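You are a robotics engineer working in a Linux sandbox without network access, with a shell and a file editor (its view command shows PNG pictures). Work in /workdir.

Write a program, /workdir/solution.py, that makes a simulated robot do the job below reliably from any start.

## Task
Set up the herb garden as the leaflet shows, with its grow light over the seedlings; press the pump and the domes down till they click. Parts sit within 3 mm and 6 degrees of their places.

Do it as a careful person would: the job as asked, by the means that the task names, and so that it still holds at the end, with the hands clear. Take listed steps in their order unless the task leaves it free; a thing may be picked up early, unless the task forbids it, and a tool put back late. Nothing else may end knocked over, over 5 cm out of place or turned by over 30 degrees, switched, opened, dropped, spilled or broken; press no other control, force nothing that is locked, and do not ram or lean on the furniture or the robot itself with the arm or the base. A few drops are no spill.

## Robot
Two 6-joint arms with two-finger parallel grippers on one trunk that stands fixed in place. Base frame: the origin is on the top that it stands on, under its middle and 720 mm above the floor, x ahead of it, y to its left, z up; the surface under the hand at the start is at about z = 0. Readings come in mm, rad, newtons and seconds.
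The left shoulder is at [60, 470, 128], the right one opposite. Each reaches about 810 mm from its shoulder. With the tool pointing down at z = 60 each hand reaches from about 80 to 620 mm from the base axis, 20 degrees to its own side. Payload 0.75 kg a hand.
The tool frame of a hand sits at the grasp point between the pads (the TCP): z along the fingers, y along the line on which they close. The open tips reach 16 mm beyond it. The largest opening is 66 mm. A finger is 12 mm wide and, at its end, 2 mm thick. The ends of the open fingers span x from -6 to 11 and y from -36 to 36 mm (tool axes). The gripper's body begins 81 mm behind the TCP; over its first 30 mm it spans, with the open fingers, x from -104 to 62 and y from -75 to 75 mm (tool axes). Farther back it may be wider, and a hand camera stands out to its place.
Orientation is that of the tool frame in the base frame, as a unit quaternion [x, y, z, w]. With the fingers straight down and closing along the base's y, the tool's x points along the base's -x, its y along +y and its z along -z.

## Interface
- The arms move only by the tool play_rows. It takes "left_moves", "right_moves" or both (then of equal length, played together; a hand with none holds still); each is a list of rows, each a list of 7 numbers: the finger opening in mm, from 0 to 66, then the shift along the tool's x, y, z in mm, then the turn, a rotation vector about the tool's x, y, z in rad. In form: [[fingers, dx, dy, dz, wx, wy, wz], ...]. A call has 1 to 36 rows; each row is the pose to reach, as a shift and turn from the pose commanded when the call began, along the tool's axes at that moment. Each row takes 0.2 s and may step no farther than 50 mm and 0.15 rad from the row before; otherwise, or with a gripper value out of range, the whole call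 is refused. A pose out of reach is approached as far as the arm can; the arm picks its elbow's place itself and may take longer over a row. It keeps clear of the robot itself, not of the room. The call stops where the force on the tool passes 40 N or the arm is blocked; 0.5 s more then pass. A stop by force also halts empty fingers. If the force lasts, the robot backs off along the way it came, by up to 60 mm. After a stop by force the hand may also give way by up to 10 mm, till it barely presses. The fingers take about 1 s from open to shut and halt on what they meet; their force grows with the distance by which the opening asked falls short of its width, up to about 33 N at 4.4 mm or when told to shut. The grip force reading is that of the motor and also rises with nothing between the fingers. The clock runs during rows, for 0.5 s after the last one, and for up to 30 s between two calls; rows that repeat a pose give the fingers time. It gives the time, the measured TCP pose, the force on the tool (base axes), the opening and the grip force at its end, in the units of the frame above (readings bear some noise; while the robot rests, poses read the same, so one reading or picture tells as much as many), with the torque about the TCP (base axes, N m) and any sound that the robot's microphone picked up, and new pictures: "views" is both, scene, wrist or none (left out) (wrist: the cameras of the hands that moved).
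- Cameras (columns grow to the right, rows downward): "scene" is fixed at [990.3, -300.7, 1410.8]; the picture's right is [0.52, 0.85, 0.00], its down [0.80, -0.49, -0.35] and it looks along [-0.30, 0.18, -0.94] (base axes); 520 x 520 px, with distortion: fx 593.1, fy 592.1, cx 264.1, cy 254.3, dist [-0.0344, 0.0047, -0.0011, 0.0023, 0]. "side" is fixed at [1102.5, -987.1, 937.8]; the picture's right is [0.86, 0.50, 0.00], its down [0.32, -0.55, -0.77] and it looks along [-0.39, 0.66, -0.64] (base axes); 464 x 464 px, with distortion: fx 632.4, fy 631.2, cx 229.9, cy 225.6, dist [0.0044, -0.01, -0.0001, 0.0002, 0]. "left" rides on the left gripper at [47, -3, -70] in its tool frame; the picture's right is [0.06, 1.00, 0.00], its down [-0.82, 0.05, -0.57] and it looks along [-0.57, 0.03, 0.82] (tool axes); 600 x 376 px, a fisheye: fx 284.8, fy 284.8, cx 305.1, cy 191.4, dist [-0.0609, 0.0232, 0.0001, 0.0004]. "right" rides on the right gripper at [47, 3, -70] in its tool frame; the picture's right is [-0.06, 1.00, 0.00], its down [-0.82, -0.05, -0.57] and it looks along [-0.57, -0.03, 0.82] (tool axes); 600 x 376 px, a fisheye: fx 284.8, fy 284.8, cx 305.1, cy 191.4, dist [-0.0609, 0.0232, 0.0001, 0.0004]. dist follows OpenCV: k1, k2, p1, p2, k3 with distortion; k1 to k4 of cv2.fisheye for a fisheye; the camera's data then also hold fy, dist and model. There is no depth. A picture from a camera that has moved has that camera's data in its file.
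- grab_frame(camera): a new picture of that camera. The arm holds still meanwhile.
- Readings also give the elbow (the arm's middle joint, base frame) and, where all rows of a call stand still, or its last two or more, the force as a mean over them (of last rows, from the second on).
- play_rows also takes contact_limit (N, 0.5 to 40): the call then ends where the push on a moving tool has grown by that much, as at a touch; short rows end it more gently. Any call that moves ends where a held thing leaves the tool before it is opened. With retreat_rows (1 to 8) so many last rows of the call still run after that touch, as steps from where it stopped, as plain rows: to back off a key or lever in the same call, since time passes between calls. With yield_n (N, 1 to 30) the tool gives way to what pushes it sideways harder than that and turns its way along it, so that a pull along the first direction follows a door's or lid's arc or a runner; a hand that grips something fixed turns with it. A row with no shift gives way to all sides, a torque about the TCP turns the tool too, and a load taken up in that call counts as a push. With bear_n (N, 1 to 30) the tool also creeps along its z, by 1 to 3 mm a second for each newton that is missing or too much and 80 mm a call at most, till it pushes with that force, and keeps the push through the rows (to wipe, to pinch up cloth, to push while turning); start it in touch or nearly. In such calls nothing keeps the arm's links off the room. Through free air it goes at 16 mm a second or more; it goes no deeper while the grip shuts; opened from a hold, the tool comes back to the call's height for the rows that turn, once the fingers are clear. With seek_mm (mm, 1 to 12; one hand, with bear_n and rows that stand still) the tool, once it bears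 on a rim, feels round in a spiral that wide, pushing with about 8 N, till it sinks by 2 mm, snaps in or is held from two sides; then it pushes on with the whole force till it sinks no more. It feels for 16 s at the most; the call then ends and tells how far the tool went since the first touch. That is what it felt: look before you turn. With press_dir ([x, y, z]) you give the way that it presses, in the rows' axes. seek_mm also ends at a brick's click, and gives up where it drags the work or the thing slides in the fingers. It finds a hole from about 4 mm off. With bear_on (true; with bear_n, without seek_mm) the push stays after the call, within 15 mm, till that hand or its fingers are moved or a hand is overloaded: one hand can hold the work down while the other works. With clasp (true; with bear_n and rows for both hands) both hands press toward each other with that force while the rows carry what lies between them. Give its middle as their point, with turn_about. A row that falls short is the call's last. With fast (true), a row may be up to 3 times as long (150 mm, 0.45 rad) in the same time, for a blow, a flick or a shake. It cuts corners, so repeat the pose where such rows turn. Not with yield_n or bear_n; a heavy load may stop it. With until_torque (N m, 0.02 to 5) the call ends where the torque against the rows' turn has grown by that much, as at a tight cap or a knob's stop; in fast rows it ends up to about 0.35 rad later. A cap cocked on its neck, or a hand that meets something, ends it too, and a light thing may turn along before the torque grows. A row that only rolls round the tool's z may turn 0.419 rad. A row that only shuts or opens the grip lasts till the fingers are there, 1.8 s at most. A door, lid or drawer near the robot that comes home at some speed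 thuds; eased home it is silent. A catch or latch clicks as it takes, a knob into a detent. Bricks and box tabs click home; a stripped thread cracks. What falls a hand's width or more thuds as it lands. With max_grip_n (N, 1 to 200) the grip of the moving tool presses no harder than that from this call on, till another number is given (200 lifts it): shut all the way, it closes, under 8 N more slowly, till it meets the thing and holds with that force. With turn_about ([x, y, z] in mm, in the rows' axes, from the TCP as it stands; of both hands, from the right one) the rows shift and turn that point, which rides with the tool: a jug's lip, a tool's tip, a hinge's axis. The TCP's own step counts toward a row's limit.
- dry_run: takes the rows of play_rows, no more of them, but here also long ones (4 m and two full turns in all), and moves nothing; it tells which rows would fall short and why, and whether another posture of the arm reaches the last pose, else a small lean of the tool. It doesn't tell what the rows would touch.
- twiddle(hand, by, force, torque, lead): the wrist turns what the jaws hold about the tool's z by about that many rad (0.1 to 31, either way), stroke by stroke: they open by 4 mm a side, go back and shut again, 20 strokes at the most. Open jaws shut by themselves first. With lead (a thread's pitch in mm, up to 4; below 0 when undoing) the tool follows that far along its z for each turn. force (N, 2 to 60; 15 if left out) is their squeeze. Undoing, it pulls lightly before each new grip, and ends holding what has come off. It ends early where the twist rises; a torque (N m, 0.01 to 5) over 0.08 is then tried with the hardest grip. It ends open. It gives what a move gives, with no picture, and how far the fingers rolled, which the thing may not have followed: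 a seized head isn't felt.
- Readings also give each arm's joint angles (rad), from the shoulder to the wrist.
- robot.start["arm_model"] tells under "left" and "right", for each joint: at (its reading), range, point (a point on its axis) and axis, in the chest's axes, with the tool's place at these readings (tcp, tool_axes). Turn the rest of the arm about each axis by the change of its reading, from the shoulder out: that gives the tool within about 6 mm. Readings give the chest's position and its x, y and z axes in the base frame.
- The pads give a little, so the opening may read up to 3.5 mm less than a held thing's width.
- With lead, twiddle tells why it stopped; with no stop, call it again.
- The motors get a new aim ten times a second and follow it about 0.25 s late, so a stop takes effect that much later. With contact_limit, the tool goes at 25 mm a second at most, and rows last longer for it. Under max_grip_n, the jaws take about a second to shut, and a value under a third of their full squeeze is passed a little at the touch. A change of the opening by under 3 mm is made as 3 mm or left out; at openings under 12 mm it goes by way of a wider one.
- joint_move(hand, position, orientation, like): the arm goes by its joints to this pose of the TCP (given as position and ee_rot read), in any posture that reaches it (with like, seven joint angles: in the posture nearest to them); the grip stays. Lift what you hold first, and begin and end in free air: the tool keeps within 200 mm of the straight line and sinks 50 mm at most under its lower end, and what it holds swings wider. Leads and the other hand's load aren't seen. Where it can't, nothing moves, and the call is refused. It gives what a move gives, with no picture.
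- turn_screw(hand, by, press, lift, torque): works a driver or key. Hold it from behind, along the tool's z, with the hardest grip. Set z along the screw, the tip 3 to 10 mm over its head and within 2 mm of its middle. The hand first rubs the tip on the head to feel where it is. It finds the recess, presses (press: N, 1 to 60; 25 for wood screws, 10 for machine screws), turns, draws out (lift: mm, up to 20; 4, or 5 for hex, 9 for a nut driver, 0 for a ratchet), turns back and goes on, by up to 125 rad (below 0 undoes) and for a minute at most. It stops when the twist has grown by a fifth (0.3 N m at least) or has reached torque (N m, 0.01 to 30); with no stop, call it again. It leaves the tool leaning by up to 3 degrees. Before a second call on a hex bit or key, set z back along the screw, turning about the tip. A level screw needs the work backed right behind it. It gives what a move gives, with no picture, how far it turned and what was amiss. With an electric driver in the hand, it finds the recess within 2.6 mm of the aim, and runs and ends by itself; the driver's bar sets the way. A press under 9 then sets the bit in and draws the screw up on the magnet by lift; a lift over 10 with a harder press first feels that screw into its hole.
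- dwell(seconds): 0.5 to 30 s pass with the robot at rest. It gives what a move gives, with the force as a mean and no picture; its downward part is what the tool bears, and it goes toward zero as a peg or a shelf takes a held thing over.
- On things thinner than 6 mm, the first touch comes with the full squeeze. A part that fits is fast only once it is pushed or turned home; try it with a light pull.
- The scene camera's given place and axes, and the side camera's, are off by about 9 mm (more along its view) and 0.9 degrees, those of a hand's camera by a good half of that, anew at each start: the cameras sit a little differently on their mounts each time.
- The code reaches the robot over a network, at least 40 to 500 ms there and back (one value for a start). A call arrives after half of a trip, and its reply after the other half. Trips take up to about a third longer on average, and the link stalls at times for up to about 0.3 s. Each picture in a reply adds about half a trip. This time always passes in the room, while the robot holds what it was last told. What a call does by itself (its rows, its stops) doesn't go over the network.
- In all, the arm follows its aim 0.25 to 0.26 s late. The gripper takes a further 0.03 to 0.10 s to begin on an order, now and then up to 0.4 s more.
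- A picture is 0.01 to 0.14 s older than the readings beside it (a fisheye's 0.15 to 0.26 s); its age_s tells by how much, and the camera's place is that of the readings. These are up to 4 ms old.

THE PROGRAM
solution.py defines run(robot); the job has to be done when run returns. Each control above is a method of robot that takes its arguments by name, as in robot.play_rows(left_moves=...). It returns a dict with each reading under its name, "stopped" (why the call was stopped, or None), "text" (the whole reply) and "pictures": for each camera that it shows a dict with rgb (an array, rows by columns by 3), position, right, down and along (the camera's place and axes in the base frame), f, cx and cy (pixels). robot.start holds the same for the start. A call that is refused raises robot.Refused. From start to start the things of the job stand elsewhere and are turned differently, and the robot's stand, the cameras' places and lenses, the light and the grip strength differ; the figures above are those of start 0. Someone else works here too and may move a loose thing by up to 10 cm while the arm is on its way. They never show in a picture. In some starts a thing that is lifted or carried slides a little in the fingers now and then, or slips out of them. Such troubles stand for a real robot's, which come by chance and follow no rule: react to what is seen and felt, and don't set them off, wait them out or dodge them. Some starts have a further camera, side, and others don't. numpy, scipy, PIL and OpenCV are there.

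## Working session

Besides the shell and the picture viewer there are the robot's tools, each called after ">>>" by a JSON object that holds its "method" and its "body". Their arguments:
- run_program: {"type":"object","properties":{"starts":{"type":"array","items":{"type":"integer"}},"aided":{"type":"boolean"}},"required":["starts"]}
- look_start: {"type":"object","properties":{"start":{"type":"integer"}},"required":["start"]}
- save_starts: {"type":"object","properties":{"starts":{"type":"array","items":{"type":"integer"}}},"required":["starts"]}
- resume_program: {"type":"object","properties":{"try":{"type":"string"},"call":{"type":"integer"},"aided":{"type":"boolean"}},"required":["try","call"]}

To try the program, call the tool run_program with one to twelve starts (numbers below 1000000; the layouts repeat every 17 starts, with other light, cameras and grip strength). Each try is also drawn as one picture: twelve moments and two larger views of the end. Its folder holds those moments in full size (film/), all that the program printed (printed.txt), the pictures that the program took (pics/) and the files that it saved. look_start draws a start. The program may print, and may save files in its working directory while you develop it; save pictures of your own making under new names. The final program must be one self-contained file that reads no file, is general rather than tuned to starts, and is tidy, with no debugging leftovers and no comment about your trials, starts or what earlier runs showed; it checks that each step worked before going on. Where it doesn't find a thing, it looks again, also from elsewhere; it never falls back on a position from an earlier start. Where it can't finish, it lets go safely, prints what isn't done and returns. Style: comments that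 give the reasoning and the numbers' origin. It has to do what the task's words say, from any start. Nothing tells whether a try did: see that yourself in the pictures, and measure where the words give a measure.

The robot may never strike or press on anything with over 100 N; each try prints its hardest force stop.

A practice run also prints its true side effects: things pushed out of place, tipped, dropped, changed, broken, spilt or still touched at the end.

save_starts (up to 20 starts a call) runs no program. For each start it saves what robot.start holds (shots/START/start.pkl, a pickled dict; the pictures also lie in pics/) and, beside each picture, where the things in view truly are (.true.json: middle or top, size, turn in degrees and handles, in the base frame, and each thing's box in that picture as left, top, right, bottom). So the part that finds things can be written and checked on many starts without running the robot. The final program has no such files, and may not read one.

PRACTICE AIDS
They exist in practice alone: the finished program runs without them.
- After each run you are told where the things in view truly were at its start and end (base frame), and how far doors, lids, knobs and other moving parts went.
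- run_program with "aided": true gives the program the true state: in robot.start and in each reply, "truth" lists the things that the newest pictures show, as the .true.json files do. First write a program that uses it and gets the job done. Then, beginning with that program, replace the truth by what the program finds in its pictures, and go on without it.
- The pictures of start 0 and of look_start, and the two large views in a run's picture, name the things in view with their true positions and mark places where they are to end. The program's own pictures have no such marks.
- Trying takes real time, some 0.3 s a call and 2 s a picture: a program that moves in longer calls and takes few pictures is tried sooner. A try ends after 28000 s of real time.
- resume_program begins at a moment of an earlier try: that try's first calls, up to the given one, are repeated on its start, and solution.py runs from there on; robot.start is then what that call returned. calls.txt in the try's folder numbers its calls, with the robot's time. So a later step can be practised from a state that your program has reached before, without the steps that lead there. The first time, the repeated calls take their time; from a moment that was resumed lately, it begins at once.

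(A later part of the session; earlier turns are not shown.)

```bash
cd /workdir && cat src/90_job*
```

```text
# --------------------------------------------------------------------- the job

CLICKS = ("pump", "dome")
DROPPED_IN = ("pot", "seedling")        # they taper, and so find their own middle
HOVER = 6.0                             # a part is lined up this far over a mouth; closer, shadows blur its outline
# Where a part that sticks at a mouth is tried next (mm): the fits have about a millimetre of play all round.
TAPS = [np.zeros(3)] * 3 + [radius * rot_z(angle * DEG) @ X for radius, angles in ((1.2, (0, 180, 90, 270)), (2.4, (45, 225, 135, 315)))
                            for angle in angles]
TRIES = 14                              # steps and retries for one part


def only(grasp, width):
    return grasp[None], np.array([width]), np.zeros(1)


def swing(pads, angle):
    """The move of a part that turns by so many degrees round the line on which the pads close."""
    return pads @ pose(axes=rot_y(angle * DEG)) @ inverse(pads)


def slacks(views):
    """How far (mm) the cameras may give way in a fit of a held part: not its own hand's, which comes first."""
    return [0.01] + [1.5] * (len(views) - 1)


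class Gardener(Watcher):
    """Takes the parts one by one and puts them into the tank."""

    def __init__(self, robot):
        super().__init__(robot)
        self.seats = {}                 # where each part in the garden belongs, in the tank's frame
        self.origins = {}               # where each part last lay on the table
        self.tried = []                 # each arm and tool pose with which a part was gone for
        self.stop = None                # the held part's next stop, if that isn't the garden
        self.measured_by = None         # the arm that last measured the tank
        self.measured = None            # and the pose that it found

    # ------------------------------------------------------------ taking

    def plan(self, part, seat):
        """The arm and grasp with which to take a part, and the part's next stop; None if there is no way.
        The stop is None for the garden, else a pose with the grasp, if any, that takes the part over there."""
        grasps = grasps_of(part.kind)
        start, end = Station(self, part, part.pose, grasps), Station(self, part, self.tank.pose @ seat, grasps, final=True)
        for side, tool in self.tried:       # the part still lies there, so a grip like that one came to nothing
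            unlike = (start.tools - tool) * [1, 1, 1, 0.02]
            start.costs[SIDES.index(side)] += ramp(np.sqrt(np.square(unlike).sum((-2, -1))), 0.8, 0.3)
        legs, cost = plan_for(self, part, self.tank, start, end)
        passing = part.kind in BALANCE and cost > 2 * LEG + 1 and hand_over_for(self, part, start, end)
        if passing and passing[-1] < cost + 2:
            (side, grasp, twin), taker, frame, cost = passing
            stop = frame, (start.grasps[taker[1]], start.widths[taker[1]])
        elif legs:
            _, (side, grasp, twin), station, _ = legs[0]
            stop = None if station is end else (station.pose, None)
        else:
            return None
        return self.arms[SIDES[side]], (twins_of(part.kind)[twin] @ start.grasps[grasp], start.widths[grasp]), stop

    def grip(self, arm, part, grasp, width):
        """Measure a part, come at it, look once more and close the fingers on it."""
        planned = part.pose
        arm.fingers(opening_for(width))
        views = self.inspect(arm, part)
        if turn_between(part.kind, planned, part.pose) > 12 * DEG:
            raise Trouble(f"the {part.kind} lies otherwise than it seemed")
        self.go(arm, joints_for(arm.side, part.pose @ grasp @ BACKED))
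        if not self.refit(part, views + [self.look(arm)], FINE):
            raise Trouble(f"the {part.kind} has moved")
        arm.settle(part.pose @ grasp @ BACKED, 2)
        arm.straight(part.pose @ grasp @ pose(-3 * Z), step=8)
        arm.settle(part.pose @ grasp, 1)
        arm.width = width
        arm.fingers(0, max_grip_n=SQUEEZE[part.kind])
        if not arm.holds():
            arm.fingers(opening_for(width))
            arm.straight(arm.tool @ BACKED)
            raise Trouble(f"the fingers missed the {part.kind}")
        # The closing fingers have drawn the part to their middle.
        in_hand = inverse(arm.tool) @ part.pose
        arm.held = part
        arm.in_hand = arm.gripped = shifted(in_hand, -(in_hand @ grasp)[1, 3] * Y)

    def let_go(self, arm, opening):
        arm.held = None
        arm.fingers(opening)

    def in_hand_freedom(self, arm):
        """Between the pads a part slides, mostly downward, and turns round the line on which they close;
        a long one also droops."""
        if not arm.holds():
            raise Trouble(f"the {arm.held.kind} has slipped out")
        tool, droop = arm.tool, 3 if arm.held.kind in BALANCE else 1
        pads = tool @ pose(CONTACT, rot_y(np.arctan2(tool[2, 0], tool[2, 2])))
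        return Freedom([arm.held], pads, [droop, 2 + droop, droop, 1, 0.5, 3], tool @ arm.gripped)

    def follow_slip(self, arm, views, moves):
        """The light can slide and turn between the pads by more than a fit seeks, and its post has edges enough for a fit to
        catch on a wrong one. So fits are also begun after each of these moves; one that is borne out clearly better is kept."""
        part, merits, frames = arm.held, [], []
        for move in (np.eye(4), *moves):
            part.pose = move @ arm.tool @ arm.in_hand
            fit([self.in_hand_freedom(arm)], views, self.scenery, FINE, slacks(views))
            merits.append(part.support - 0.07 * bool(merits))
            frames.append(part.pose)
        if np.argmax(merits):
            arm.in_hand = arm.gripped = inverse(arm.tool) @ frames[np.argmax(merits)]
        part.pose = arm.tool @ arm.in_hand

    def follow_swing(self, arm, views):
        """A lightly held part can swing round between the pads, further than a fit seeks. Pictures then bear out a quarter of
        its outline instead of three quarters; so fits are begun at other angles, and one that is clearly better is kept."""
        part, freedom, before = arm.held, self.in_hand_freedom(arm), arm.tool @ arm.in_hand
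        fit([freedom], views, self.scenery, COARSE[1:], slacks(views))
        least, best = max(part.support + 0.15, 0.5), before
        for angle in range(-75, 76, 15) if part.support < 0.75 else ():
            part.pose = swing(freedom.pivot, angle) @ before
            fit([Freedom([part], freedom.pivot, [6, 8, 6, 2, 1, 3])], views, self.scenery, COARSE, slacks(views))
            if part.support > least:
                least, best = part.support, part.pose
                arm.in_hand = arm.gripped = inverse(arm.tool) @ best
        part.pose = best
        if turn_between(part.kind, before, best) > 10 * DEG:        # the hand's poses have to be planned anew
            raise Trouble(f"the {part.kind} has swung round in the fingers")

    def own_view(self, arm):
        """A picture from the hand that holds a part."""
        view = self.look(arm)
        if arm.held.kind == "light":
            self.follow_slip(arm, [view], [pose(-drop * Z) for drop in (5, 10, 15, 20)])
        elif arm.held.kind in DROPPED_IN:
            self.follow_swing(arm, [view])
        return view

    def check_hold(self, arm):
        """See how the part sits in the hand."""
        view = self.own_view(arm)
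        fit([self.in_hand_freedom(arm)], [view], self.scenery, COARSE[1:], 0.01)
        arm.in_hand = inverse(arm.tool) @ arm.held.pose

    def twin_for(self, arm, frame, final=False):
        """The twin in which the held part, as it really sits in the hand, can be brought to a pose; or None."""
        entry = Station(self, arm.held, frame, only(inverse(arm.in_hand), arm.width), final).choose(arm.side)
        return entry and twins_of(arm.held.kind)[entry[2]]

    def hand_over(self, giver, frame, grasp, width):
        part, taker = giver.held, self.other(giver)
        self.go(giver, joints_for(giver.side, frame @ inverse(giver.in_hand)))
        self.check_hold(giver)
        self.grip(taker, part, grasp, width)
        self.stop = None
        self.let_go(giver, opening_for(giver.width))
        giver.straight(giver.tool @ BACKED)
        self.park(giver)
        self.check_hold(taker)

    def places_for(self, arm, wished):
        """Poses on the table for the held part: the wished ones, where it lay, then any."""
        yield from [*wished, *self.origins.get(arm.held, ())]
        for anywhere in (False, True):
            yield from (spot.pose for spot in spots_for(self, arm.held, self.tank, only(inverse(arm.in_hand), arm.width), anywhere))

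    def set_down(self, arm, *wished, gaps=(0, 12)):
        """Put the held part on the table; with a gap under it if the fingers would be in the way. Tells whether there was a place."""
        for gap, frame in ((gap, frame) for gap in gaps for frame in self.places_for(arm, wished)):
            twin = self.twin_for(arm, shifted(frame, gap * Z))
            if twin is not None:
                break
        else:
            return False
        frame = shifted(frame, gap * Z) @ twin
        self.go(arm, joints_for(arm.side, shifted(frame, LIFT * Z) @ inverse(arm.in_hand)))
        self.check_hold(arm)
        goal = frame @ inverse(arm.in_hand)
        arm.settle(shifted(goal, (BOARD + 4) * Z), 2)
        arm.lower(shifted(goal, -7 * Z), 4)
        arm.relax()
        self.let_go(arm, opening_for(arm.width))
        arm.straight(arm.tool @ BACKED)
        return True

    def draw_tank(self):
        """Drag the open tank by a wall toward the arms, back the way that it was moved; by less than the 5 cm
        that would put it out of place. Tells whether there was a way."""
        tank, grasps = self.tank, grasps_of("tank")
        back = (self.first_place - tank.centre) * [1, 1, 0]
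        goal = shifted(tank.pose, 44 * (unit(back) if back[0] < -20 else -X))
        legs, _ = cheapest(Station(self, tank, tank.pose, grasps), [], Station(self, tank, goal, grasps))
        skin = apply(goal, tank.shape.skin)
        if not legs or any(thing.distance(skin, 10).min() < 3 for thing in self.things if thing not in self.garden):
            return False
        side, grasp, _ = legs[0][1]
        arm, self.measured_by = self.arms[SIDES[side]], None
        self.park(self.other(arm))
        self.grip(arm, tank, grasps[0][grasp], grasps[1][grasp])
        try:
            arm.straight(shifted(arm.tool, (goal - tank.pose)[:3, 3] * [1, 1, 0]), step=4, free=False)
            arm.relax()
        finally:
            self.let_go(arm, opening_for(arm.width))
            for part in self.garden[1:]:
                part.pose = tank.pose @ self.seats[part]
        arm.straight(arm.tool @ BACKED)
        self.measure_garden(arm)
        return True

    def nudge(self, part):
        """Push a part that no hand can close on toward more room, and look where it has got to."""
        for arm in sorted(self.arms.values(), key=lambda arm: norm(SHOULDER[arm.side] - part.centre)):
            self.measure_garden(arm)
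            self.park(self.other(arm))
            self.inspect(arm, part)
            stroke = stroke_for(self, arm.side, part, self.tank)
            if stroke:
                break
        else:
            return
        begin, end = stroke
        arm.fingers(0, max_grip_n=5)
        try:
            self.go(arm, joints_for(arm.side, begin @ BACKED))
            arm.settle(begin @ BACKED, 1.5)
            arm.straight(begin, step=6, free=False)
            arm.straight(end, step=3, free=False)
            arm.straight(end @ BACKED, free=False)
            part.pose = shifted(part.pose, (end - begin)[:3, 3])
            self.park(arm)
        finally:
            self.measured_by = None
        arm.fingers(OPEN)
        self.find_again(part)

    # --------------------------------------------------------- putting in

    def measure_garden(self, arm):
        if self.measured_by is not arm:
            self.measured_by = None
            self.park(self.other(arm))
            self.inspect(arm, self.tank)
            self.measured_by, self.measured = arm, self.tank.pose

    def host(self, kind, seat):
        """The pot onto which a dome goes."""
        pots = [thing for thing in self.garden if thing.kind == "pot" and kind == "dome"]
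        return min(pots, key=lambda pot: norm(self.seats[pot][:3, 3] - seat[:3, 3]), default=None)

    def target(self, kind, seat):
        """The pose for a part in the base frame. A dome's follows its pot, which has some play in the deck."""
        frame, host = self.tank.pose @ seat, self.host(kind, seat)
        if host:
            frame[:2, 3] = apply(host.pose, 50 * Z)[:2]
        return frame

    def tool_at(self, arm, seat, height, offset=0):
        """The tool's pose that has the held part so high over its seat."""
        return shifted(self.target(arm.held.kind, seat), height * Z + offset) @ inverse(arm.in_hand)

    def height(self, arm, seat):
        """How high the held part's foot is over its seat, at its highest corner."""
        return local(self.target(arm.held.kind, seat), apply(arm.held.pose, arm.held.foot))[:, 2].max()

    def reached(self, arm, seat, stands):
        """The height after a touch. A long part turns in the fingers rather than hold the hand up, so it is looked at."""
        if arm.held.kind in BALANCE:
            self.sight(arm, seat, stands, COARSE[1:])
        return self.height(arm, seat)

    def sight(self, arm, seat, stands, reaches=FINE, least=0.2):
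        """Measure the held part and the garden in the same pictures. The hand's own camera can't tell
        distances along its view, so the other hand's camera looks from the side, at each of its stands."""
        part, host, watcher = arm.held, self.host(arm.held.kind, seat), self.other(arm)

        def adjust_to(views):
            freedoms = [Freedom(self.garden, pose(apply(self.tank.pose, RIM * Z)), [0.2, 0.2, 0.5, 1.5, 1.5, 0.8], self.measured),
                        self.in_hand_freedom(arm)]
            if host:
                freedoms.append(Freedom([host], host.pose @ pose(45 * Z), [0.5, 0.5, 0.01, 0.7, 0.7, 0.5], self.tank.pose @ self.seats[host]))
            fit(freedoms, views, self.scenery, reaches, slacks(views))
            arm.in_hand = inverse(arm.tool) @ part.pose

        views = [self.own_view(arm)]
        adjust_to(views)
        if part.kind in DROPPED_IN and verdict(part, 0.35) is False:
            raise Misfit(f"the {part.kind} sits otherwise in the fingers than it should")
        verdicts = [verdict(self.tank, least)]
        for stand in sorted(stands, key=lambda q: np.abs(q - watcher.q).max()):
            if np.abs(stand - watcher.q).max() > 0.05:
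                self.go(watcher, stand)
            # The two arms disagree by some millimetres, so first the other camera is put where its picture says.
            side = self.look(watcher)
            side.pose, = fit([Freedom(self.garden + [part], part.pose, [0.01] * 6)], [side], self.scenery, COARSE[:5], 4)
            verdicts.append(verdict(self.tank, least))
            if verdicts[-1] is not False:
                views.append(side)
        if False in verdicts and True not in verdicts:
            self.measured_by = None
            raise Trouble("the tank has moved")
        if len(views) > 1:
            if part.kind == "light":
                self.follow_slip(arm, views, [swing(self.in_hand_freedom(arm).pivot, angle) for angle in (-2, 2, -4, 4, -6, 6)])
            elif part.kind in DROPPED_IN:
                self.follow_swing(arm, views)
            adjust_to(views)

    def watch(self, arm, seat):
        """Postures from which the other hand's camera sees the held part meet its place. A long part gets two,
        since its own hand's camera sees little of that."""
        part, watcher, mouth = arm.held, self.other(arm), MOUTHS[arm.held.kind][-1]
        tools = [self.tool_at(arm, seat, share * CLEAR[part.kind]) for share in (0, 0.5, 1)]
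        ghosts = [Thing("unknown", tool @ arm.in_hand, part.shape) for tool in tools]
        ghosts += [Thing("unknown", piece.pose, piece.shape) for tool in (tools[0], tools[0] @ BACKED, tools[2])
                   for piece in arm_pieces(arm.side, joints_for(arm.side, tool), parting(part.kind, arm.width)) if not np.isnan(piece.pose).any()]
        points = apply(shifted(self.target(part.kind, seat), (mouth + 3) * Z), part.foot)
        steep = 0.5 if points[:, 2].max() < self.table + RIM else 0.8 if part.kind == "light" else 1.0
        stands, earlier = [], [types.SimpleNamespace(place=(tools[0] @ arm.camera)[:3, 3])]
        with self.keeping_off(ghosts):
            for _ in range(2 if part.kind in BALANCE else 1):
                if self.take_stand(watcher, part, points, 150 + 60 * (part.kind == "deck"), earlier, steep):
                    stands.append(watcher.q)
                    earlier.append(types.SimpleNamespace(place=(watcher.tool @ watcher.camera)[:3, 3]))
        return stands

    def line_up(self, arm, seat, stands, height, offset=0):
        """Hold the part so high over its seat; look again after any large correction."""
        for _ in range(3):
            self.sight(arm, seat, stands)
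            miss = norm((arm.held.pose[:3, 3] - self.target(arm.held.kind, seat)[:3, 3] - offset)[:2])
            arm.settle(self.tool_at(arm, seat, height, offset), 0.9)
            if miss < 3:
                return

    def add_to_garden(self, part, seat):
        part.pose = self.target(part.kind, seat)
        self.garden.append(part)
        self.seats[part] = seat

    def insert(self, arm, seat):
        """Put the held part into its place and let it go."""
        part, kind = arm.held, arm.held.kind
        self.measure_garden(arm)
        twin = self.twin_for(arm, self.target(kind, seat), final=True)
        if twin is None:
            raise Misfit(f"the {kind} can't go in as it is held")
        seat = seat @ twin
        # A first look is taken from over the whole garden, in case that has been moved.
        top = max(thing.corners[:, 2].max() for thing in self.garden) - self.target(kind, seat)[2, 3]
        self.go(arm, raised(arm.side, joints_for(arm.side, self.tool_at(arm, seat, CLEAR[kind])), max(0, top + 15 - CLEAR[kind])))
        stands = self.watch(arm, seat)
        self.sight(arm, seat, stands, COARSE[1:], 0.35)
        self.go(arm, joints_for(arm.side, self.tool_at(arm, seat, CLEAR[kind])))
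        clear = self.tool_at(arm, seat, CLEAR[kind])[2, 3]
        try:
            self.line_up(arm, seat, stands, CLEAR[kind] if kind == "dome" else MOUTHS[kind][0] + HOVER)
            if kind in DROPPED_IN:
                arm.lower(self.tool_at(arm, seat, lift_for(kind, inverse(arm.in_hand), arm.width) or -3), 12)
            else:
                for mouth in MOUTHS[kind]:
                    self.enter(arm, seat, stands, mouth)
            arm.relax()
            self.let_go(arm, parting(kind, arm.width))
            self.add_to_garden(part, seat)
        finally:
            if kind == "light" and not arm.held:        # its bar is over the fingers
                arm.straight(arm.tool @ BACKED, step=9)
            else:
                arm.rise(clear - arm.tool[2, 3])
        self.park(self.other(arm))

    def enter(self, arm, seat, stands, mouth):
        """Feel for a mouth with the held part, and after the last one take it all the way home."""
        kind, clicks = arm.held.kind, arm.clicks
        # Aimed so much too deep, a part that misses the mouth bears on the rim with about 3 N.
        depth = 5 if kind == "deck" else 7
        for offset in TAPS:
            arm.straight(self.tool_at(arm, seat, mouth + HOVER, offset), step=6, free=False)
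            self.line_up(arm, seat, stands, mouth + HOVER, offset)
            arm.straight(self.tool_at(arm, seat, mouth - depth, offset), step=4, free=False)
            if self.reached(arm, seat, stands) < mouth - 2 and (mouth != MOUTHS[kind][-1] or self.press_home(arm, seat, stands, offset, clicks)):
                return
        raise Misfit(f"the {kind} won't go in")

    def press_home(self, arm, seat, stands, offset, clicks):
        """Lower the held part till it bears, and push it straight down, harder and harder, till it clicks or,
        if it has no catch, is at the bottom. Tells whether it is."""
        kind = arm.held.kind

        def home():
            return arm.clicks > clicks if kind in CLICKS else self.reached(arm, seat, stands) < 3

        # Under a hard push the hand slides 1 mm toward its shoulder and would drag a dome's pot along; so it is aimed further out.
        out = unit((arm.tool[:3, 3] - SHOULDER[arm.side]) * [1, 1, 0]) * (kind == "dome")
        # The catches take up to 25 N, and the joints' friction up to 8 N more.
        for force in (7, 12, 16, 20, 24, 27, 30, 33, 33) if kind in CLICKS else (5, 8, 8):
            if force < 11 and self.height(arm, seat) > 0:
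                arm.lower(self.tool_at(arm, seat, -4, offset), 10)
            done = home()
            if done or kind == "deck" or (kind in CLICKS and self.height(arm, seat) > 6):
                break
            # The robot's own limit of 40 N, friction included, may end a push.
            with contextlib.suppress(Stopped):
                aim = self.tool_at(arm, seat, self.height(arm, seat), offset + out)
                arm.push(joints_for(arm.side, aim), arm.held.pose[:3, 3], -force * Z)
        else:
            done = home()
        arm.relax()
        return done

    def offset(self, part):
        """How far a part, as last measured, lies off its seat. The light leans in its socket, so its foot counts."""
        point = part.middle * (part.kind != "light")
        return apply(part.pose, point) - apply(self.tank.pose @ self.seats[part], point)

    def sits(self, part):
        """Whether a part is down on its seat within the task's 3 mm and 6 degrees. Sideways a seat leaves under 2 mm
        of play, less than a faint outline can be measured to; so there only a plain miss counts."""
        offset = self.offset(part)
        return norm(offset[:2]) < 6 and -5 < offset[2] < 3 and turn_between(part.kind, part.pose, self.tank.pose @ self.seats[part]) < 6 * DEG

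    def confirm(self, arm, part):
        """Measure a part that was let go; if it doesn't sit in its place, it counts as loose again."""
        views, points = [], some_points(part)
        points = points[points[:, 2] > self.table + (DECK_TOP if len(self.garden) > 4 else 0)]
        for _ in range(2):
            views = self.study(arm, part, points, 140 + 0.5 * part.radius, 2, views)
            fit([Freedom(self.garden, pose(apply(self.tank.pose, RIM * Z)), [0.3, 0.3, 2, 3, 3, 2]),
                 Freedom([part], pose(part.centre), [3, 3, 3, 2, 2, 3])], views, self.scenery, COARSE[1:])
            self.measured_by, self.measured = arm, self.tank.pose
            if verdict(part) is not False and self.sits(part):
                # It rests level on its seat, so only where it lies within its play is worth keeping.
                part.pose = shifted(self.tank.pose @ self.seats[part], np.clip(self.offset(part), -1.2, 1.2) * [1, 1, 0])
                return
        self.garden.remove(part)
        if verdict(part) is False:
            self.find_again(part)
        raise Trouble(f"the {part.kind} doesn't sit in its place")

    # ------------------------------------------------------------ the whole

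    def at_tank(self, part):
        """Whether a part lies in the tank, on it or against it."""
        return (np.abs(local(self.tank.pose, part.centre)[:2]) < [150, 70]).all()

    def take(self, kind, seat, begun):
        """Choose a loose part of a kind and a way to take it; one that was begun with comes first."""
        loose = [thing for thing in self.things if thing.kind == kind and thing not in self.garden]
        loose = [thing for thing in loose if self.at_tank(thing)] or loose      # it would be in the others' way
        # A part that lies needs a slanting hand at the tank, for which there is more room early on.
        loose.sort(key=lambda thing: (thing is not begun, thing.pose[2, 2] > 0.9, norm(thing.centre - self.tank.centre)))
        for part in loose:
            plan = self.plan(part, seat)
            if plan:
                return part, *plan
        # Beyond x = 500 a hand may not reach the tank's floor.
        if not (len(self.garden) < 4 and self.tank.centre[0] > 500 and self.draw_tank()):
            self.nudge(loose[0])
        raise Trouble(f"no way to take a {kind}")

    def lift(self, arm, part, grasp):
        # The hand that is to put the part in measures the garden while it is still empty.
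        if not self.stop or self.stop[1]:
            self.measure_garden(self.other(arm) if self.stop else arm)
        self.park(self.other(arm))
        self.tried.append((arm.side, part.pose @ grasp[0]))
        self.grip(arm, part, *grasp)
        if not self.at_tank(part):
            self.origins[part] = [part.pose]
        arm.rise(LIFT)
        self.check_hold(arm)

    def recover(self, part, seat, afresh):
        """After a step has failed: find a part that has slipped out; to begin afresh, set down one that hasn't."""
        arm = self.holder(part)
        if arm is None:
            return
        arm.relax()
        if arm.holds():
            if afresh:
                self.park(self.other(arm))
                self.set_down(arm)
            return
        self.let_go(arm, arm.width)
        if norm((part.pose - self.target(part.kind, seat))[:2, 3]) > 20:
            self.find_again(part)
        else:       # it may have fallen into its place; if it has a catch, it is taken again to be pressed home
            self.add_to_garden(part, seat)
            self.confirm(arm, part)
            if part.kind in CLICKS:
                self.garden.remove(part)

    def install(self, kind, seat):
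        """Bring a part to a seat, by way of the table or the other hand if need be."""
        part, troubles = None, []
        for _ in range(TRIES):
            try:
                if troubles and part:
                    self.recover(part, seat, len(troubles) > 1 or isinstance(troubles[-1], Misfit))
                    if part in self.garden:
                        return
                if not (part and self.holder(part)):
                    troubles = []
                    part, arm, grasp, self.stop = self.take(kind, seat, part)
                    self.lift(arm, part, grasp)
                if self.stop and not self.stop[1]:
                    if not self.set_down(self.holder(part), self.stop[0]):
                        raise Trouble(f"no place to set the {kind} down")
                    continue
                if self.stop:
                    self.hand_over(self.holder(part), self.stop[0], *self.stop[1])
                arm = self.holder(part)
                self.insert(arm, seat)
                self.confirm(arm, part)
                return
            except Lost:
                raise
            except MISHAPS as trouble:
                print(f"{trouble}; trying again")
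                troubles.append(trouble)
        raise Trouble(f"the {kind} could not be put in")

    def work(self):
        """The leaflet's steps, in their order."""
        self.survey()
        for kind, place in (("float", TUBE), ("pump", 0 * X), ("deck", 0 * X)):
            self.install(kind, pose(place + LEVEL[kind] * Z))
        for kind in ("pot", "seedling", "dome"):
            # The hole furthest from the parts comes first, so that no part is carried over another.
            supply = np.mean([thing.centre for thing in self.things if thing.kind == kind], 0)
            for x in sorted(HOLES, key=lambda x: -norm(apply(self.tank.pose, x * X) - supply)):
                self.install(kind, pose(x * X + LEVEL[kind] * Z))
        self.install("light", pose(SOCKET + LEVEL["light"] * Z))

    def withdraw(self):
        """Set down whatever is still held, and take the hands clear."""
        for arm in self.arms.values():
            with contextlib.suppress(*MISHAPS):
                if arm.held and arm.holds():
                    self.set_down(arm, gaps=(0, 12, 40, 80))
        for arm in self.arms.values():
            with contextlib.suppress(*MISHAPS):
                self.park(arm)

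    def undone(self):
        """The parts that are not in the garden."""
        counts = {kind: STOCK[kind] - sum(part.kind == kind for part in self.garden) for kind in LEVEL}
        return [f"{count} x {kind}" for kind, count in counts.items() if count]


def run(robot):
    gardener = Gardener(robot)
    try:
        gardener.work()
    except MISHAPS as trouble:
        print("Stopped:", trouble)
    gardener.withdraw()
    print("Not put in: " + ", ".join(gardener.undone()) if gardener.undone() else "The herb garden is set up.")
```

```bash
cd /workdir && cat src/80_survey* && cat src/70_planning*
```

```text
# ------------------------------------------------------- looking at the table

STOCK = {"leaflet": 1, "tank": 1, "deck": 1, "light": 1, "pot": 3, "pump": 1, "float": 1, "dome": 3, "seedling": 3}
TABLE_LOW, TABLE_HIGH = np.array([150, -660]), np.array([720, 660])     # as far as the arms could work
COARSE, FINE = (8, 6, 4, 3, 2, 1.5, 1.2), (4, 3, 2, 1.5, 1.2)           # how far the rounds of a fit seek

# Postures of the right arm for the first look round; the left arm mirrors them. They turn every joint
# widely, for the calibration, and keep the hand 170 mm up, over all that lies on the table. Each gives
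# waist angle, reach and height of the hand, heading of its lean off the waist, lean and roll.
ROUND_TRIP = [(0, 380, 240, 0, 10, 0), (-5, 520, 200, 0, 25, 0), (-8, 470, 270, 0, 25, 120), (-12, 330, 270, 0, 5, 165),
              (12, 430, 300, 0, 20, 150), (25, 560, 230, 35, 35, 60), (30, 590, 260, 0, 45, 160), (48, 500, 280, 0, 30, 130),
              (45, 600, 260, 0, 55, 0), (35, 430, 220, -40, 15, -50), (42, 520, 210, 0, 10, -100), (20, 500, 190, -55, 30, -150),
              (45, 380, 260, 0, 5, -150), (28, 330, 330, 0, 45, 0), (8, 450, 260, 50, 40, 100), (20, 360, 200, 0, -10, 150),
              (15, 300, 270, 0, -10, 0)]


def round_trip_posture(side, waist, reach, height, heading, lean, roll):
    waist, heading, roll = np.array([waist, heading, roll]) * (DEG if side == "right" else -DEG)
    place = SHOULDER[side] * [1, 1, 0] + [reach * np.cos(waist), reach * np.sin(waist), height]
    return joints_for(side, pose(place, hand_axes(waist + heading, lean * DEG, roll - heading)))


def right_edge(views, height):
    """The y of the table's right end: the line on which the pictures agree that wood and floor meet."""
    xs, ys = np.r_[170:320:10, 600:680:10], np.arange(-700, -440, 2.0)
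    points = np.stack([*np.meshgrid(xs, ys, indexing="ij"), np.full((len(xs), len(ys)), height)], -1)
    steps, counts = np.zeros((len(ys) - 4, 3)), np.full(len(ys) - 4, 20.0)
    for view in views:
        pixels = view.project(points)
        seen = in_picture(view, points) & (sample(free_pixels(view), pixels) > 0) & (norm(points - view.place) < 600)
        tint = sample(tints(view), pixels)
        seen = seen[:, 4:] & seen[:, :-4]
        steps += (np.clip((tint[:, 4:] - tint[:, :-4]) * [1, 1, 0.3], -0.1, 0.1) * seen[..., None]).sum(0)
        counts += seen.sum(0)
    return ys[2 + (norm(steps) / counts).argmax()]


def block(kind, low, high):
    """A space to keep out of."""
    return Thing(kind, np.eye(4), Shape().box(low, high, pitch=500))


def some_points(thing):
    return apply(thing.pose, thing.shape.skin[::len(thing.shape.skin) // 24 + 1])


def verdict(thing, least=0.42):
    """Whether the last fit found the thing, in the newest picture too; None if the pictures show too little of
    its place. Glass has a faint outline."""
    if thing.shown < 15:
        return None
    return bool(min(thing.support, thing.supports[-1] + 0.1) > least * (0.8 if thing.kind == "dome" else 1))


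class Watcher(Bench):
    """Moves the arms through free air, and keeps what is known of the table true."""

    def __init__(self, robot):
        super().__init__(robot)
        self.garden = []            # the tank and the parts that are in it
        self.first_place = None     # where the tank stood when it was first seen

    @property
    def tank(self):
        return self.garden[0]

    @property
    def scenery(self):
        """What stands still and can be seen."""
        return [thing for thing in self.things if thing.kind in STOCK and not self.holder(thing)]

    def holder(self, part):
        return next((arm for arm in self.arms.values() if arm.held is part), None)

    @contextlib.contextmanager
    def keeping_off(self, blocks):
        self.things += blocks
        try:
            yield
        finally:
            self.things = [thing for thing in self.things if thing not in blocks]

    def go(self, arm, goal):
        if np.isnan(goal).any():
            raise Trouble(f"a place is out of the {arm.side} arm's reach")
        path = self.route(arm, goal)
        if path is None and not self.other(arm).held:
            self.park(self.other(arm))
            path = self.route(arm, goal)
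        if path is None:
            raise Trouble(f"no free way for the {arm.side} arm")
        if path:
            arm.follow(path)

    def park(self, arm):
        """Take an arm out of the other one's way."""
        goal = round_trip_posture(arm.side, 5, 330, 270, 0, 10, np.clip(arm.q[5] / DEG, -120, 120) * (1 if arm.side == "right" else -1))
        if np.abs(goal - arm.q)[:5].max() > 0.05:
            path = self.route(arm, goal)
            if path is None:
                raise Trouble(f"the {arm.side} arm can't get clear")
            arm.follow(path)

    def look(self, arm):
        view = View(arm.side, self.robot.grab_frame(camera=arm.side)["pictures"][arm.side])
        view.q = arm.reading
        view.cover = [Thing("fingers", arm.tool, hand_shape(round(arm.opening), False)), *self.other(arm).pieces()]
        view.cover += [Thing(thing.kind, thing.pose, original=thing) for thing in self.things if self.holder(thing)]
        arm.locate(view)
        return view

    def take_stand(self, arm, subject, points, distance, earlier, steep):
        """Go where the camera sees a subject's points from a new side, further off if need be; tells whether there was a way."""
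        for stretch in (1, 1.5):
            for goal in itertools.islice(self.vantages(arm, subject, points, distance * stretch, earlier, steep), 3):
                path = self.route(arm, goal)
                if path:
                    arm.follow(path)
                    return True
        return False

    def study(self, arm, subject, points, distance, count, earlier=(), steep=0.6):
        """The earlier views and so many more of a subject's points, as far as there is a way."""
        views = list(earlier)
        for _ in range(count):
            if self.take_stand(arm, subject, points, distance, views, steep):
                views.append(self.look(arm))
        return views

    def look_round(self, shuffle):
        """Pictures of the whole table from the free hands; with shuffle, from other places than before."""
        views = []
        for arm in self.arms.values():
            if arm.held:
                continue
            for stop in ROUND_TRIP:
                stop = stop + shuffle * self.random.uniform([-6, -40, 0, -15, -12, -25], [6, 40, 30, 15, 8, 25])
                goal = round_trip_posture(arm.side, *stop)
                path = np.isfinite(strain(goal)) and self.arm_gaps(arm, [goal])[0] > MARGIN and self.route(arm, goal)
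                if path:
                    arm.follow(path)
                    views.append(self.look(arm))
            self.park(arm)
        return views

    def calibrate(self, views):
        mounts = {side: arm.mount for side, arm in self.arms.items()}
        errors = adjust(views, [features(view, free_pixels(view)) for view in views], mounts)
        for side, arm in self.arms.items():
            own = [view for view in views if view.name == side]
            arm.errors, arm.cast = errors[side], colour_cast(own)
            for view in own:
                arm.locate(view)
                view.cache.clear()

    def survey(self):
        """Calibrate the arms and find everything on the table."""
        # Until then the arms keep over a slab as high as the parts, and off the places where leaflet and chair can be.
        self.things = [block("unknown", *corners) for corners in (
            ((150, -700, 0), (720, 700, 125)), ((0, -350, 0), (190, 350, 270)), ((270, -1000, 0), (365, -490, 165)))]
        for arm in self.arms.values():
            self.park(arm)
        views = []
        for attempt in range(3):
            views = views[-34:] + self.look_round(shuffle=attempt > 0)
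            self.calibrate(views)
            volume, found = Volume(views, TABLE_LOW, TABLE_HIGH, BOARD / 2), []
            for kind, count in STOCK.items():
                for _ in range(count):
                    thing = search(kind, volume, found)
                    if thing:
                        found.append(thing)
                        volume.take_out(thing)
            missing = [kind for kind, count in STOCK.items() if sum(thing.kind == kind for thing in found) < count]
            if not missing:
                break
        else:
            raise Trouble("can't find: " + ", ".join(missing))
        self.garden = [thing for thing in found if thing.kind == "tank"]
        self.table, self.first_place = self.tank.pose[2, 3], self.tank.centre
        # The back of a chair stands against the table's right end.
        edge = min(right_edge(views, self.table), min(thing.corners[:, 1].min() for thing in found))
        self.things = found + [block("chair", (275, -1100, -50), (362, edge + 8, 165))]

    def refit(self, thing, views, reaches=COARSE):
        """Fit a thing to new pictures, the tank with all that is in it, and give the verdict. If they don't bear it out,
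        nothing changes."""
        group = self.garden if thing is self.tank else [thing]
        before = [member.pose for member in group]
        tilt = {"tank": 0.3, "deck": 2, "light": 2}.get(thing.kind, 6)
        lean = np.cross(thing.pose[:3, 2], Z)
        if thing.kind in ROUND and thing.pose[2, 2] > np.cos(5 * DEG):       # what nearly stands upright most likely does
            thing.pose, tilt = pose(thing.centre) @ pose(axes=turn(lean)) @ pose(-thing.centre) @ thing.pose, 1.5
        fit([Freedom(group, pose(thing.centre), [tilt, tilt, 5, 4, 4, 3])], views, self.scenery, reaches)
        if verdict(thing):
            set_way_round(thing, views, self.scenery)
            return True
        for member, frame in zip(group, before):
            member.pose = frame
        return verdict(thing)

    def inspect(self, arm, thing):
        """Measure a thing with the camera of the arm that is to work on it, since the two arms disagree by some
        millimetres. Whatever has gone from its place, there or close by, is sought. Gives the views."""
        views = self.study(arm, thing, some_points(thing), 110 + 0.6 * thing.radius, 2)
        if not self.refit(thing, views):
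            views = self.study(arm, thing, some_points(thing), 150 + 0.6 * thing.radius, 1, views)
            found = self.refit(thing, views)
            if found is None or (self.holder(thing) and not found):
                raise Trouble(f"the {thing.kind} can't be seen well")
            if not found:
                self.find_again(thing)
                raise Trouble(f"the {thing.kind} was not where it had been")
        for other in self.scenery:
            if other is not thing and other.kind in LEVEL and other not in self.garden and norm(other.centre - thing.centre) < 160 + other.radius:
                shown = presence(other, views, self.scenery)
                if shown is not None and shown < 0.25:
                    self.find_again(other)
        return views

    def find_again(self, thing):
        """Seek a thing that was moved or has fallen: round its last place, then further off, then all over the table."""
        group = self.garden if thing is self.tank else [thing]
        kind = "closed tank" if any(member.kind == "deck" for member in group[1:]) else thing.kind
        place, views = np.r_[thing.centre[:2], self.table + 20], []
        self.things = [other for other in self.things if other not in group]
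        # Meanwhile the arms keep out of where it may be: 100 mm round, as far as another worker would move it.
        half = (thing.high - thing.low).max() / 2 + 100
        top = self.table + 25 + (max(member.corners[:, 2].max() for member in group) if thing is self.tank else min(thing.high[2], 105))
        try:
            with self.keeping_off([block("unknown", place - [half, half, 20], np.r_[place[:2] + half, top])]):
                for reach in (half + 30, half + 200, 1000):
                    if reach < 1000:
                        arm = min(self.arms.values(), key=lambda arm: norm(SHOULDER[arm.side] - place) + 300 * bool(arm.held))
                        if not self.other(arm).held:
                            self.park(self.other(arm))
                        ring = place + 0.4 * reach * np.array([X, Y, -X, -Y, 0 * X])
                        views = self.study(arm, thing, ring, 190 + 0.3 * reach, 4, views, steep=0.4)
                    else:
                        views += self.look_round(shuffle=True)
                    spaces = [(np.maximum(place[:2] - reach, TABLE_LOW), np.minimum(place[:2] + reach, TABLE_HIGH), BOARD / 2)]
                    if thing is not self.tank:      # it may also lie on the garden
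                        spaces.append((self.tank.corners.min(0)[:2] - 40, self.tank.corners.max(0)[:2] + 40, DECK_TOP))
                    for low, high, base in spaces:
                        volume = Volume(views, low, high, self.table + base)
                        for other in self.scenery:
                            volume.take_out(other)
                        found = search(kind, volume, self.scenery, thing.pose if reach < 1000 else None)
                        if found:
                            move = found.pose @ inverse(thing.pose)
                            for member in group:
                                member.pose = move @ member.pose
                            return
        finally:
            self.things += group
        raise Lost(f"can't find the {thing.kind} again")


# ---------------------------------------------------------------- planning

MARGIN = 12.0       # free space round a travelling arm, which cuts corners by some millimetres
BOARD = 8.0         # the boards on which the parts are laid out are this thick
# The links as balls: how far along the line from shoulder to elbow (-1 to 0) and on to the wrist (0 to 1), how far
# aside, and the radius. They are flat, and widest at the elbow with its two motors.
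BALLS = np.array([(along, sign * 26, 25) for along in np.arange(-0.5, 0, 0.1) for sign in (1, -1)]
                 + [(along, sign * (30 - 45 * along), 30) for along in np.arange(0, 0.65, 0.09) for sign in (1, -1)]
                 + [(0.72, 0, 45), (0.82, 0, 45), (0.91, 0, 36), (1, 0, 35)])
SWEEP = np.array([650, 650, 500, 280, 280, 130])       # how far from each joint's axis the arm reaches
CONTACT = np.array([2.5, 0, 10])        # the middle of the pads' ends, in the tool's frame
LENS = np.array([47.0, 0, -70])         # and the camera's place


def strain(q):
    """How awkward postures are: infinite near a joint's limit, a stretched elbow or a straight wrist."""
    bend = q[..., 2] - CRANK
    fine = ((q > JOINT_LOW + 0.12) & (q < JOINT_HIGH - 0.12)).all(-1) & (bend > 0.25) & (q[..., 4] > 0.25) & (np.abs(q[..., 3]) < 2.3)
    return np.where(fine, ramp(bend, 0.6, 0.25) + 0.6 * ramp(q[..., 4], 0.6, 0.25)
< truncated lines 280-446 >
...y(grasp, [LENS])) - 30]      # any closer, the part would blind the camera
        if min(map(np.min, gaps)) > 0:
            found.append((grasp, width, cost + (0 if kind == "light" else 0.5 * lean ** 2)))
    return tuple(map(np.array, zip(*found)))


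def twins_of(kind):
    """The turns about a part's upright axis that leave it the same."""
    count = 24 if kind in ROUND else 2 if kind == "pump" else 1
    return np.array([pose(axes=rot_z(2 * np.pi * k / count)) for k in range(count)])


def lift_for(kind, grasp, width):
    """How far above its place a part has to be let go, for the fingers' sake."""
    if kind not in GUARD:
        return 0.0
    return max(0.0, GUARD[kind] + 3 - apply(grasp, hand_shape(round(width), False).corners)[:, 2].min())


BACK = 35.0         # a hand comes at a part from this far back, and leaves the same way
BACKED = pose(-BACK * Z)
LIFT = 25.0


def parting(kind, width):
    """How far the fingers open in the garden, where there is little room. The light leans a little once it is free."""
    return opening_for(width) if kind == "light" else min(OPEN, width + 9)


def cramp(gap):
    """The cost of having only so much room round the hand."""
    return 1.2 * ramp(gap, 9, 1)


class Station:
    """A pose of a part, and what it costs to hold it there with each arm, grasp and twin (an entry). The
    costs begin as those of the postures; the room round the hand is checked only for those that get chosen."""

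    def __init__(self, bench, part, frame, grasps, final=False):
        self.bench, self.part, self.pose, self.final = bench, part, frame, final
        self.grasps, self.widths, self.own_costs = grasps
        self.rise = CLEAR[part.kind] if final else LIFT
        self.tools = frame @ twins_of(part.kind)[None] @ self.grasps[:, None]
        lifts = np.array([lift_for(part.kind, *pair) if final else 0 for pair in zip(self.grasps, self.widths)])[:, None]
        up = self.tools + pose(self.rise * Z) - np.eye(4)
        self.tools[..., 2, 3] += lifts
        self.floor = min(apply(frame, part.shape.corners)[:, 2].min() + 1, bench.table + BOARD)
        # In the garden the hand leaves upward, unless the light's bar is in the way.
        away = up if final and part.kind != "light" else self.tools @ BACKED
        self.postures = np.array([joints_for(side, np.array([self.tools, away, up])) for side in SIDES])
        self.costs = strain(self.postures).max(1) + self.own_costs[:, None] + (lifts / 22) ** 2
        self.costs[np.abs(self.postures - self.postures[:, :1]).max((1, 4)) > 0.9] = np.inf
        self.costs += 0.3 * (1 + self.tools[..., 2, 2]) + turning_load(part.kind, frame, self.tools)
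        if final:                                   # a part that sits askew in the hand takes some 20 mm more reach
            self.costs += ramp(np.nan_to_num(self.postures[..., 2].min(1)) - CRANK, 0.6, 0.3)
        if final and part.kind == "light":          # held by its bar, it would tilt in the fingers and jam
            self.costs += 3 * ((self.grasps @ pose(CONTACT))[:, 2, 3, None] > 190)
        if final and part.kind != "deck":           # the hand's camera should look toward the part's foot
            cameras = self.grasps @ bench.arms["right"].mount
            self.costs += 0.8 * ramp(angle_between(cameras[:, :3, 2], -cameras[:, :3, 3]), 0.4, 0.7)[:, None]
        # The room between the hand and the table is quickly worked out for all entries, and rules out most.
        self.headroom = self.tools[..., 2, 3] - self.floor + np.array(
            [(tools[:, 2, :3] @ hand_shape(round(parting(part.kind, width))).corners.T).min(1) for tools, width in zip(self.tools, self.widths)])
        self.costs += np.where(self.headroom > -2, cramp(self.headroom), np.inf)
        self.checked = np.zeros(self.costs.shape, bool)

    def check(self, entry, least=1.0):
        """Add what the lack of room costs."""
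        side, grasp, twin = entry
        self.checked[entry] = True
        obstacles = [thing for thing in self.bench.things if thing is not self.part]
        tool, width, gap = self.tools[grasp, twin], self.widths[grasp], np.inf
        openings = (parting(self.part.kind, width) if self.final else opening_for(width), width)
        for end, opening in zip(self.postures[side, 1:, grasp, twin], openings):
            if gap > least:
                path = joints_for(SIDES[side], np.array([tool, *line(tool, forward(SIDES[side], end), 24)]))
                gap = min(gap, self.bench.gaps(SIDES[side], path, opening, obstacles, floor=self.floor).min())
        self.costs[entry] += cramp(gap) - cramp(self.headroom[grasp, twin]) if gap > least else np.inf

    def best(self, side, grasp):
        return side, grasp, int(self.costs[side, grasp].argmin())

    def choose(self, side):
        """The best entry for an arm and the first grasp, or None. What was planned with may have come out
        a little differently, so the room may be less than a plan asks for."""
        for _ in range(self.costs.shape[2] + 1):
            entry = self.best(SIDES.index(side), 0)
            if np.isinf(self.costs[entry]):
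                break
            if self.checked[entry]:
                return entry
            self.check(entry, least=-2.0)
        return None


def turning_load(kind, frame, tools):
    """The cost of a long part's weight, which turns it most easily round the line on which the fingers close."""
    if kind not in BALANCE:
        return 0.0
    torque = np.cross(apply(frame, BALANCE[kind]) - (tools[..., :3, 3] + tools[..., :3, :3] @ CONTACT), Z)
    return (np.sum(torque * tools[..., :3, 1], -1) / 60) ** 2 + (norm(torque) / 120) ** 2


LEG = 2.0       # the cost of setting a part down and taking it anew


def cheapest(start, spots, end):
    """The cheapest checked chain of at most five legs: a list of (station, entry, station, entry), and its cost."""
    stations = [start, *spots, end]
    least = np.array([station.costs.min(2).ravel() for station in stations])
    legs = (least[:, None] + least[None]).min(2) + LEG
    for _ in range(4000):
        np.fill_diagonal(legs, 0)
        totals = [legs[0]]      # what it costs to get to each station in at most 1, 2, ... legs
        while len(totals) < 5:
            totals.append((totals[-1][:, None] + legs).min(0))
        if np.isinf(totals[-1][-1]):
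            break
        stops = [len(stations) - 1]
        for before in totals[-2::-1]:
            stops.append((before + legs[:, stops[-1]]).argmin())
        stops = list(dict.fromkeys([0, *stops[::-1]]))
        chain_, unchecked = [], []
        for i, j in itertools.pairwise(stops):
            side, grasp = np.unravel_index((least[i] + least[j]).argmin(), start.costs.shape[:2])
            chain_.append((stations[i], stations[i].best(side, grasp), stations[j], stations[j].best(side, grasp)))
            unchecked += [k_entry for k_entry in ((i, chain_[-1][1]), (j, chain_[-1][3])) if not stations[k_entry[0]].checked[k_entry[1]]]
        if not unchecked:
            return chain_, totals[-1][-1]
        # The first and the last station are common to all chains, so what they rule out is ruled out for good.
        k, entry = min(unchecked, key=lambda pair: 0 < pair[0] < len(stations) - 1)
        stations[k].check(entry)
        least[k] = stations[k].costs.min(2).ravel()
        legs[k] = legs[:, k] = (least[k] + least).min(1) + LEG
    return None, np.inf


def spots_for(bench, part, tank, grasps, anywhere):
    """Stations at which a part can be set down. The table is bare along the tank's two sides; anywhere
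    else a board's edge may lie under the part, which only flat parts don't mind."""
    obstacles = [thing for thing in bench.things if thing is not part]
    places = apply(tank.pose, [(x, sign * y, 0) for x in (-65, 0, 65) for sign in (1, -1) for y in (105, 130, 155)])
    if anywhere:
        ends = [thing.centre[1] for thing in bench.things if thing.kind in LEVEL] + [-330, 330]
        places = np.vstack([places, bench.random.uniform([300, min(ends), bench.table], [610, max(ends), bench.table], (150, 3))])
    bare = np.arange(len(places)) < 18
    room = np.min([thing.distance(places + 25 * Z, 90) for thing in obstacles], 0) - 0.05 * np.abs(places[:, 0] - 350) + 40 * bare
    chosen = []
    for i in np.argsort(-room):
        if places[i, 0] < 630 and all(norm(places[i] - places[j]) > (50 if bare[i] else 80) for j in chosen):
            chosen.append(i)
    spots = []
    for i, rest in itertools.product(chosen[:12 if anywhere else 4], RESTS[part.kind][:3 if part.kind == "pump" else 2]):
        upright = abs(rest[2, 2]) > 0.99
        for yaw in [0] if upright and part.kind in ROUND else np.arange(8) * np.pi / (8 if upright and part.kind == "pump" else 4):
            frame = resting(part.kind, rot_z(yaw) @ rest, places[i])
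            skin = apply(frame, part.shape.skin)
            if skin[:, 0].max() < 670 and min(thing.distance(skin, 20).min() for thing in obstacles) > MARGIN:
                spots.append(Station(bench, part, frame, grasps))
                spots[-1].costs += 0.3 * (not upright) + (not bare[i]) * (2 if upright and part.kind in ROUND else 0.5)
    return spots


def plan_for(bench, part, tank, start, end):
    """The first leg of the cheapest way from the start to the end, or None."""
    grasps = start.grasps, start.widths, start.own_costs
    legs, cost = cheapest(start, [], end)
    for anywhere, enough in ((False, 2 * LEG + 1.5), (True, 12)):
        if cost > enough and (part.kind != "light" or anywhere):
            legs, cost = min((legs, cost), cheapest(start, spots_for(bench, part, tank, grasps, anywhere), end), key=lambda plan: plan[1])
    return legs, cost


def hand_over_for(bench, part, start, end):
    """For a part too long to be turned on the table: the cheapest pose in the air at which one hand can
    pass it to the other. Gives the entries at the start and at the end, that pose and the cost."""
    usable = []
    for station in (start, end):
        order = np.array(np.unravel_index(np.argsort(station.costs, None), station.costs.shape)).T
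        for entry in order[:min(260, np.isfinite(station.costs).sum())]:
            if not station.checked[tuple(entry)]:
                station.check(tuple(entry))
        usable.append([entry for entry in map(tuple, order) if station.checked[entry] and np.isfinite(station.costs[entry])][:60])
    if not all(usable):
        return None
    frames = np.tile(np.eye(4), (900, 1, 1))
    frames[:, :3, :3] = Rotation.random(len(frames), rng=bench.random).as_matrix()
    frames[:, :3, 3] = bench.random.uniform([330, -120, 250], [520, 120, 380], (len(frames), 3)) - frames[:, :3, :3] @ part.middle
    costs, postures = [], []
    for station, entries in zip((start, end), usable):
        tools = np.array([frames @ station.grasps[grasp] for _, grasp, _ in entries])
        postures.append(np.array([joints_for(SIDES[entry[0]], np.array([tool, tool @ BACKED]))
                                  for entry, tool in zip(entries, tools)]))
        load = np.array([turning_load(part.kind, frame, tools[:, k]) for k, frame in enumerate(frames)]).T
        travel = np.abs(postures[-1][:, 0] - np.array([station.postures[side, 0, grasp, twin] for side, grasp, twin in entries])[:, None]).sum(-1)
        own = np.array([station.costs[entry] for entry in entries])
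        costs.append(strain(postures[-1]).max(1) + load + 0.06 * np.nan_to_num(travel) + own[:, None])
    pairs = []
    for (i, giver), (j, taker) in itertools.product(*map(enumerate, usable)):
        if giver[0] != taker[0] and norm(start.grasps[giver[1], :3, 3] - end.grasps[taker[1], :3, 3]) > 55:
            pairs += [(costs[0][i, k] + costs[1][j, k], i, j, k) for k in np.argsort(costs[0][i] + costs[1][j])[:2]]
    obstacles = [thing for thing in bench.things if thing is not part]
    for cost, i, j, k in sorted(pair for pair in pairs if np.isfinite(pair[0]))[:400]:
        giver, taker = usable[0][i], usable[1][j]
        giving = arm_pieces(SIDES[giver[0]], postures[0][i, 0, k], opening_for(start.widths[giver[1]]))
        if (bench.gaps(SIDES[taker[0]], postures[1][j, :, k], opening_for(end.widths[taker[1]]), obstacles + giving).min() > 20
                and bench.gaps(SIDES[giver[0]], postures[0][i, :, k], OPEN, obstacles, (part, inverse(start.grasps[giver[1]]))).min() > 20):
            return giver, taker, frames[k], cost + 2 * LEG
    return None


STROKE = 40.0       # how far a fingertip pushes a part that is boxed in


def stroke_for(bench, side, part, tank):
    """The tool's poses at the beginning and the end of a push with shut fingers that gains a part the most room; or None."""
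    obstacles = [thing for thing in bench.things if thing is not part]

    def room(points):
        return np.min([thing.distance(points, 90) for thing in obstacles], 0)

    # Fingertips close to the part, each with a way that leads into it and takes it neither into something nor to the table's edge.
    skin, count = apply(part.pose, part.shape.skin), 40000
    floor = skin[:, 2].min() + 1
    tips = bench.random.choice(skin, count) + bench.random.normal(0, 6, (count, 3))
    tips = tips[(np.abs(part.distance(tips, 20) - 7) < 2.5) & (tips[:, 2] > floor + 5) & (room(tips) > 3)]
    ways = unit(bench.random.normal(0, [1, 1, 0], (len(tips), 3)))
    depths = -np.min([part.distance(tips + travel * ways, 20) for travel in (10, 14, 18, 22)], 0)
    gains = np.array([room(part.centre + travel * ways) for travel in (8, STROKE)]) - room(part.centre[None])
    good = (depths > 1.5) & (gains > [[-1.5], [-4]]).all(0) & (part.centre[0] + STROKE * ways[:, 0] < max(620, part.centre[0]))
    costs = 0.6 * ramp(depths, 6, 1) - gains[1] / STROKE - 0.5 * ways @ unit((part.centre - tank.centre) * [1, 1, 0])
    if not good.any():
        return None
    chosen = bench.random.choice(np.flatnonzero(good), 8000)
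    begins = random_tools(bench.random, side, part.centre, len(chosen))
    begins[:, :3, 3] = tips[chosen] - begins[:, :3, :3] @ [CONTACT[0], 0, 14]
    ends = begins.copy()
    ends[:, :3, 3] += STROKE * ways[chosen]
    postures = joints_for(side, np.array([begins @ BACKED, begins, ends, ends @ BACKED]))
    costs = costs[chosen] + 0.3 * strain(postures).max(0) + np.where(np.ptp(postures, axis=0).max(1) < 0.9, 0, np.inf)
    order = np.argsort(costs)[:np.isfinite(costs).sum()]
    for some in np.array_split(order, len(order) // 100 + 1) if len(order) else ():
        for i in some[bench.gaps(side, postures[1, some], 0, obstacles + [part], floor=floor) > 1]:
            ways_in, way_on = np.linspace(postures[0, i], postures[1, i], 4), [*np.linspace(postures[1, i], postures[2, i], 4), postures[3, i]]
            if all(bench.gaps(side, way, 0, things, floor=floor).min() > 1 for way, things in ((ways_in, obstacles + [part]), (way_on, obstacles))):
                return begins[i], ends[i]
    return None
```

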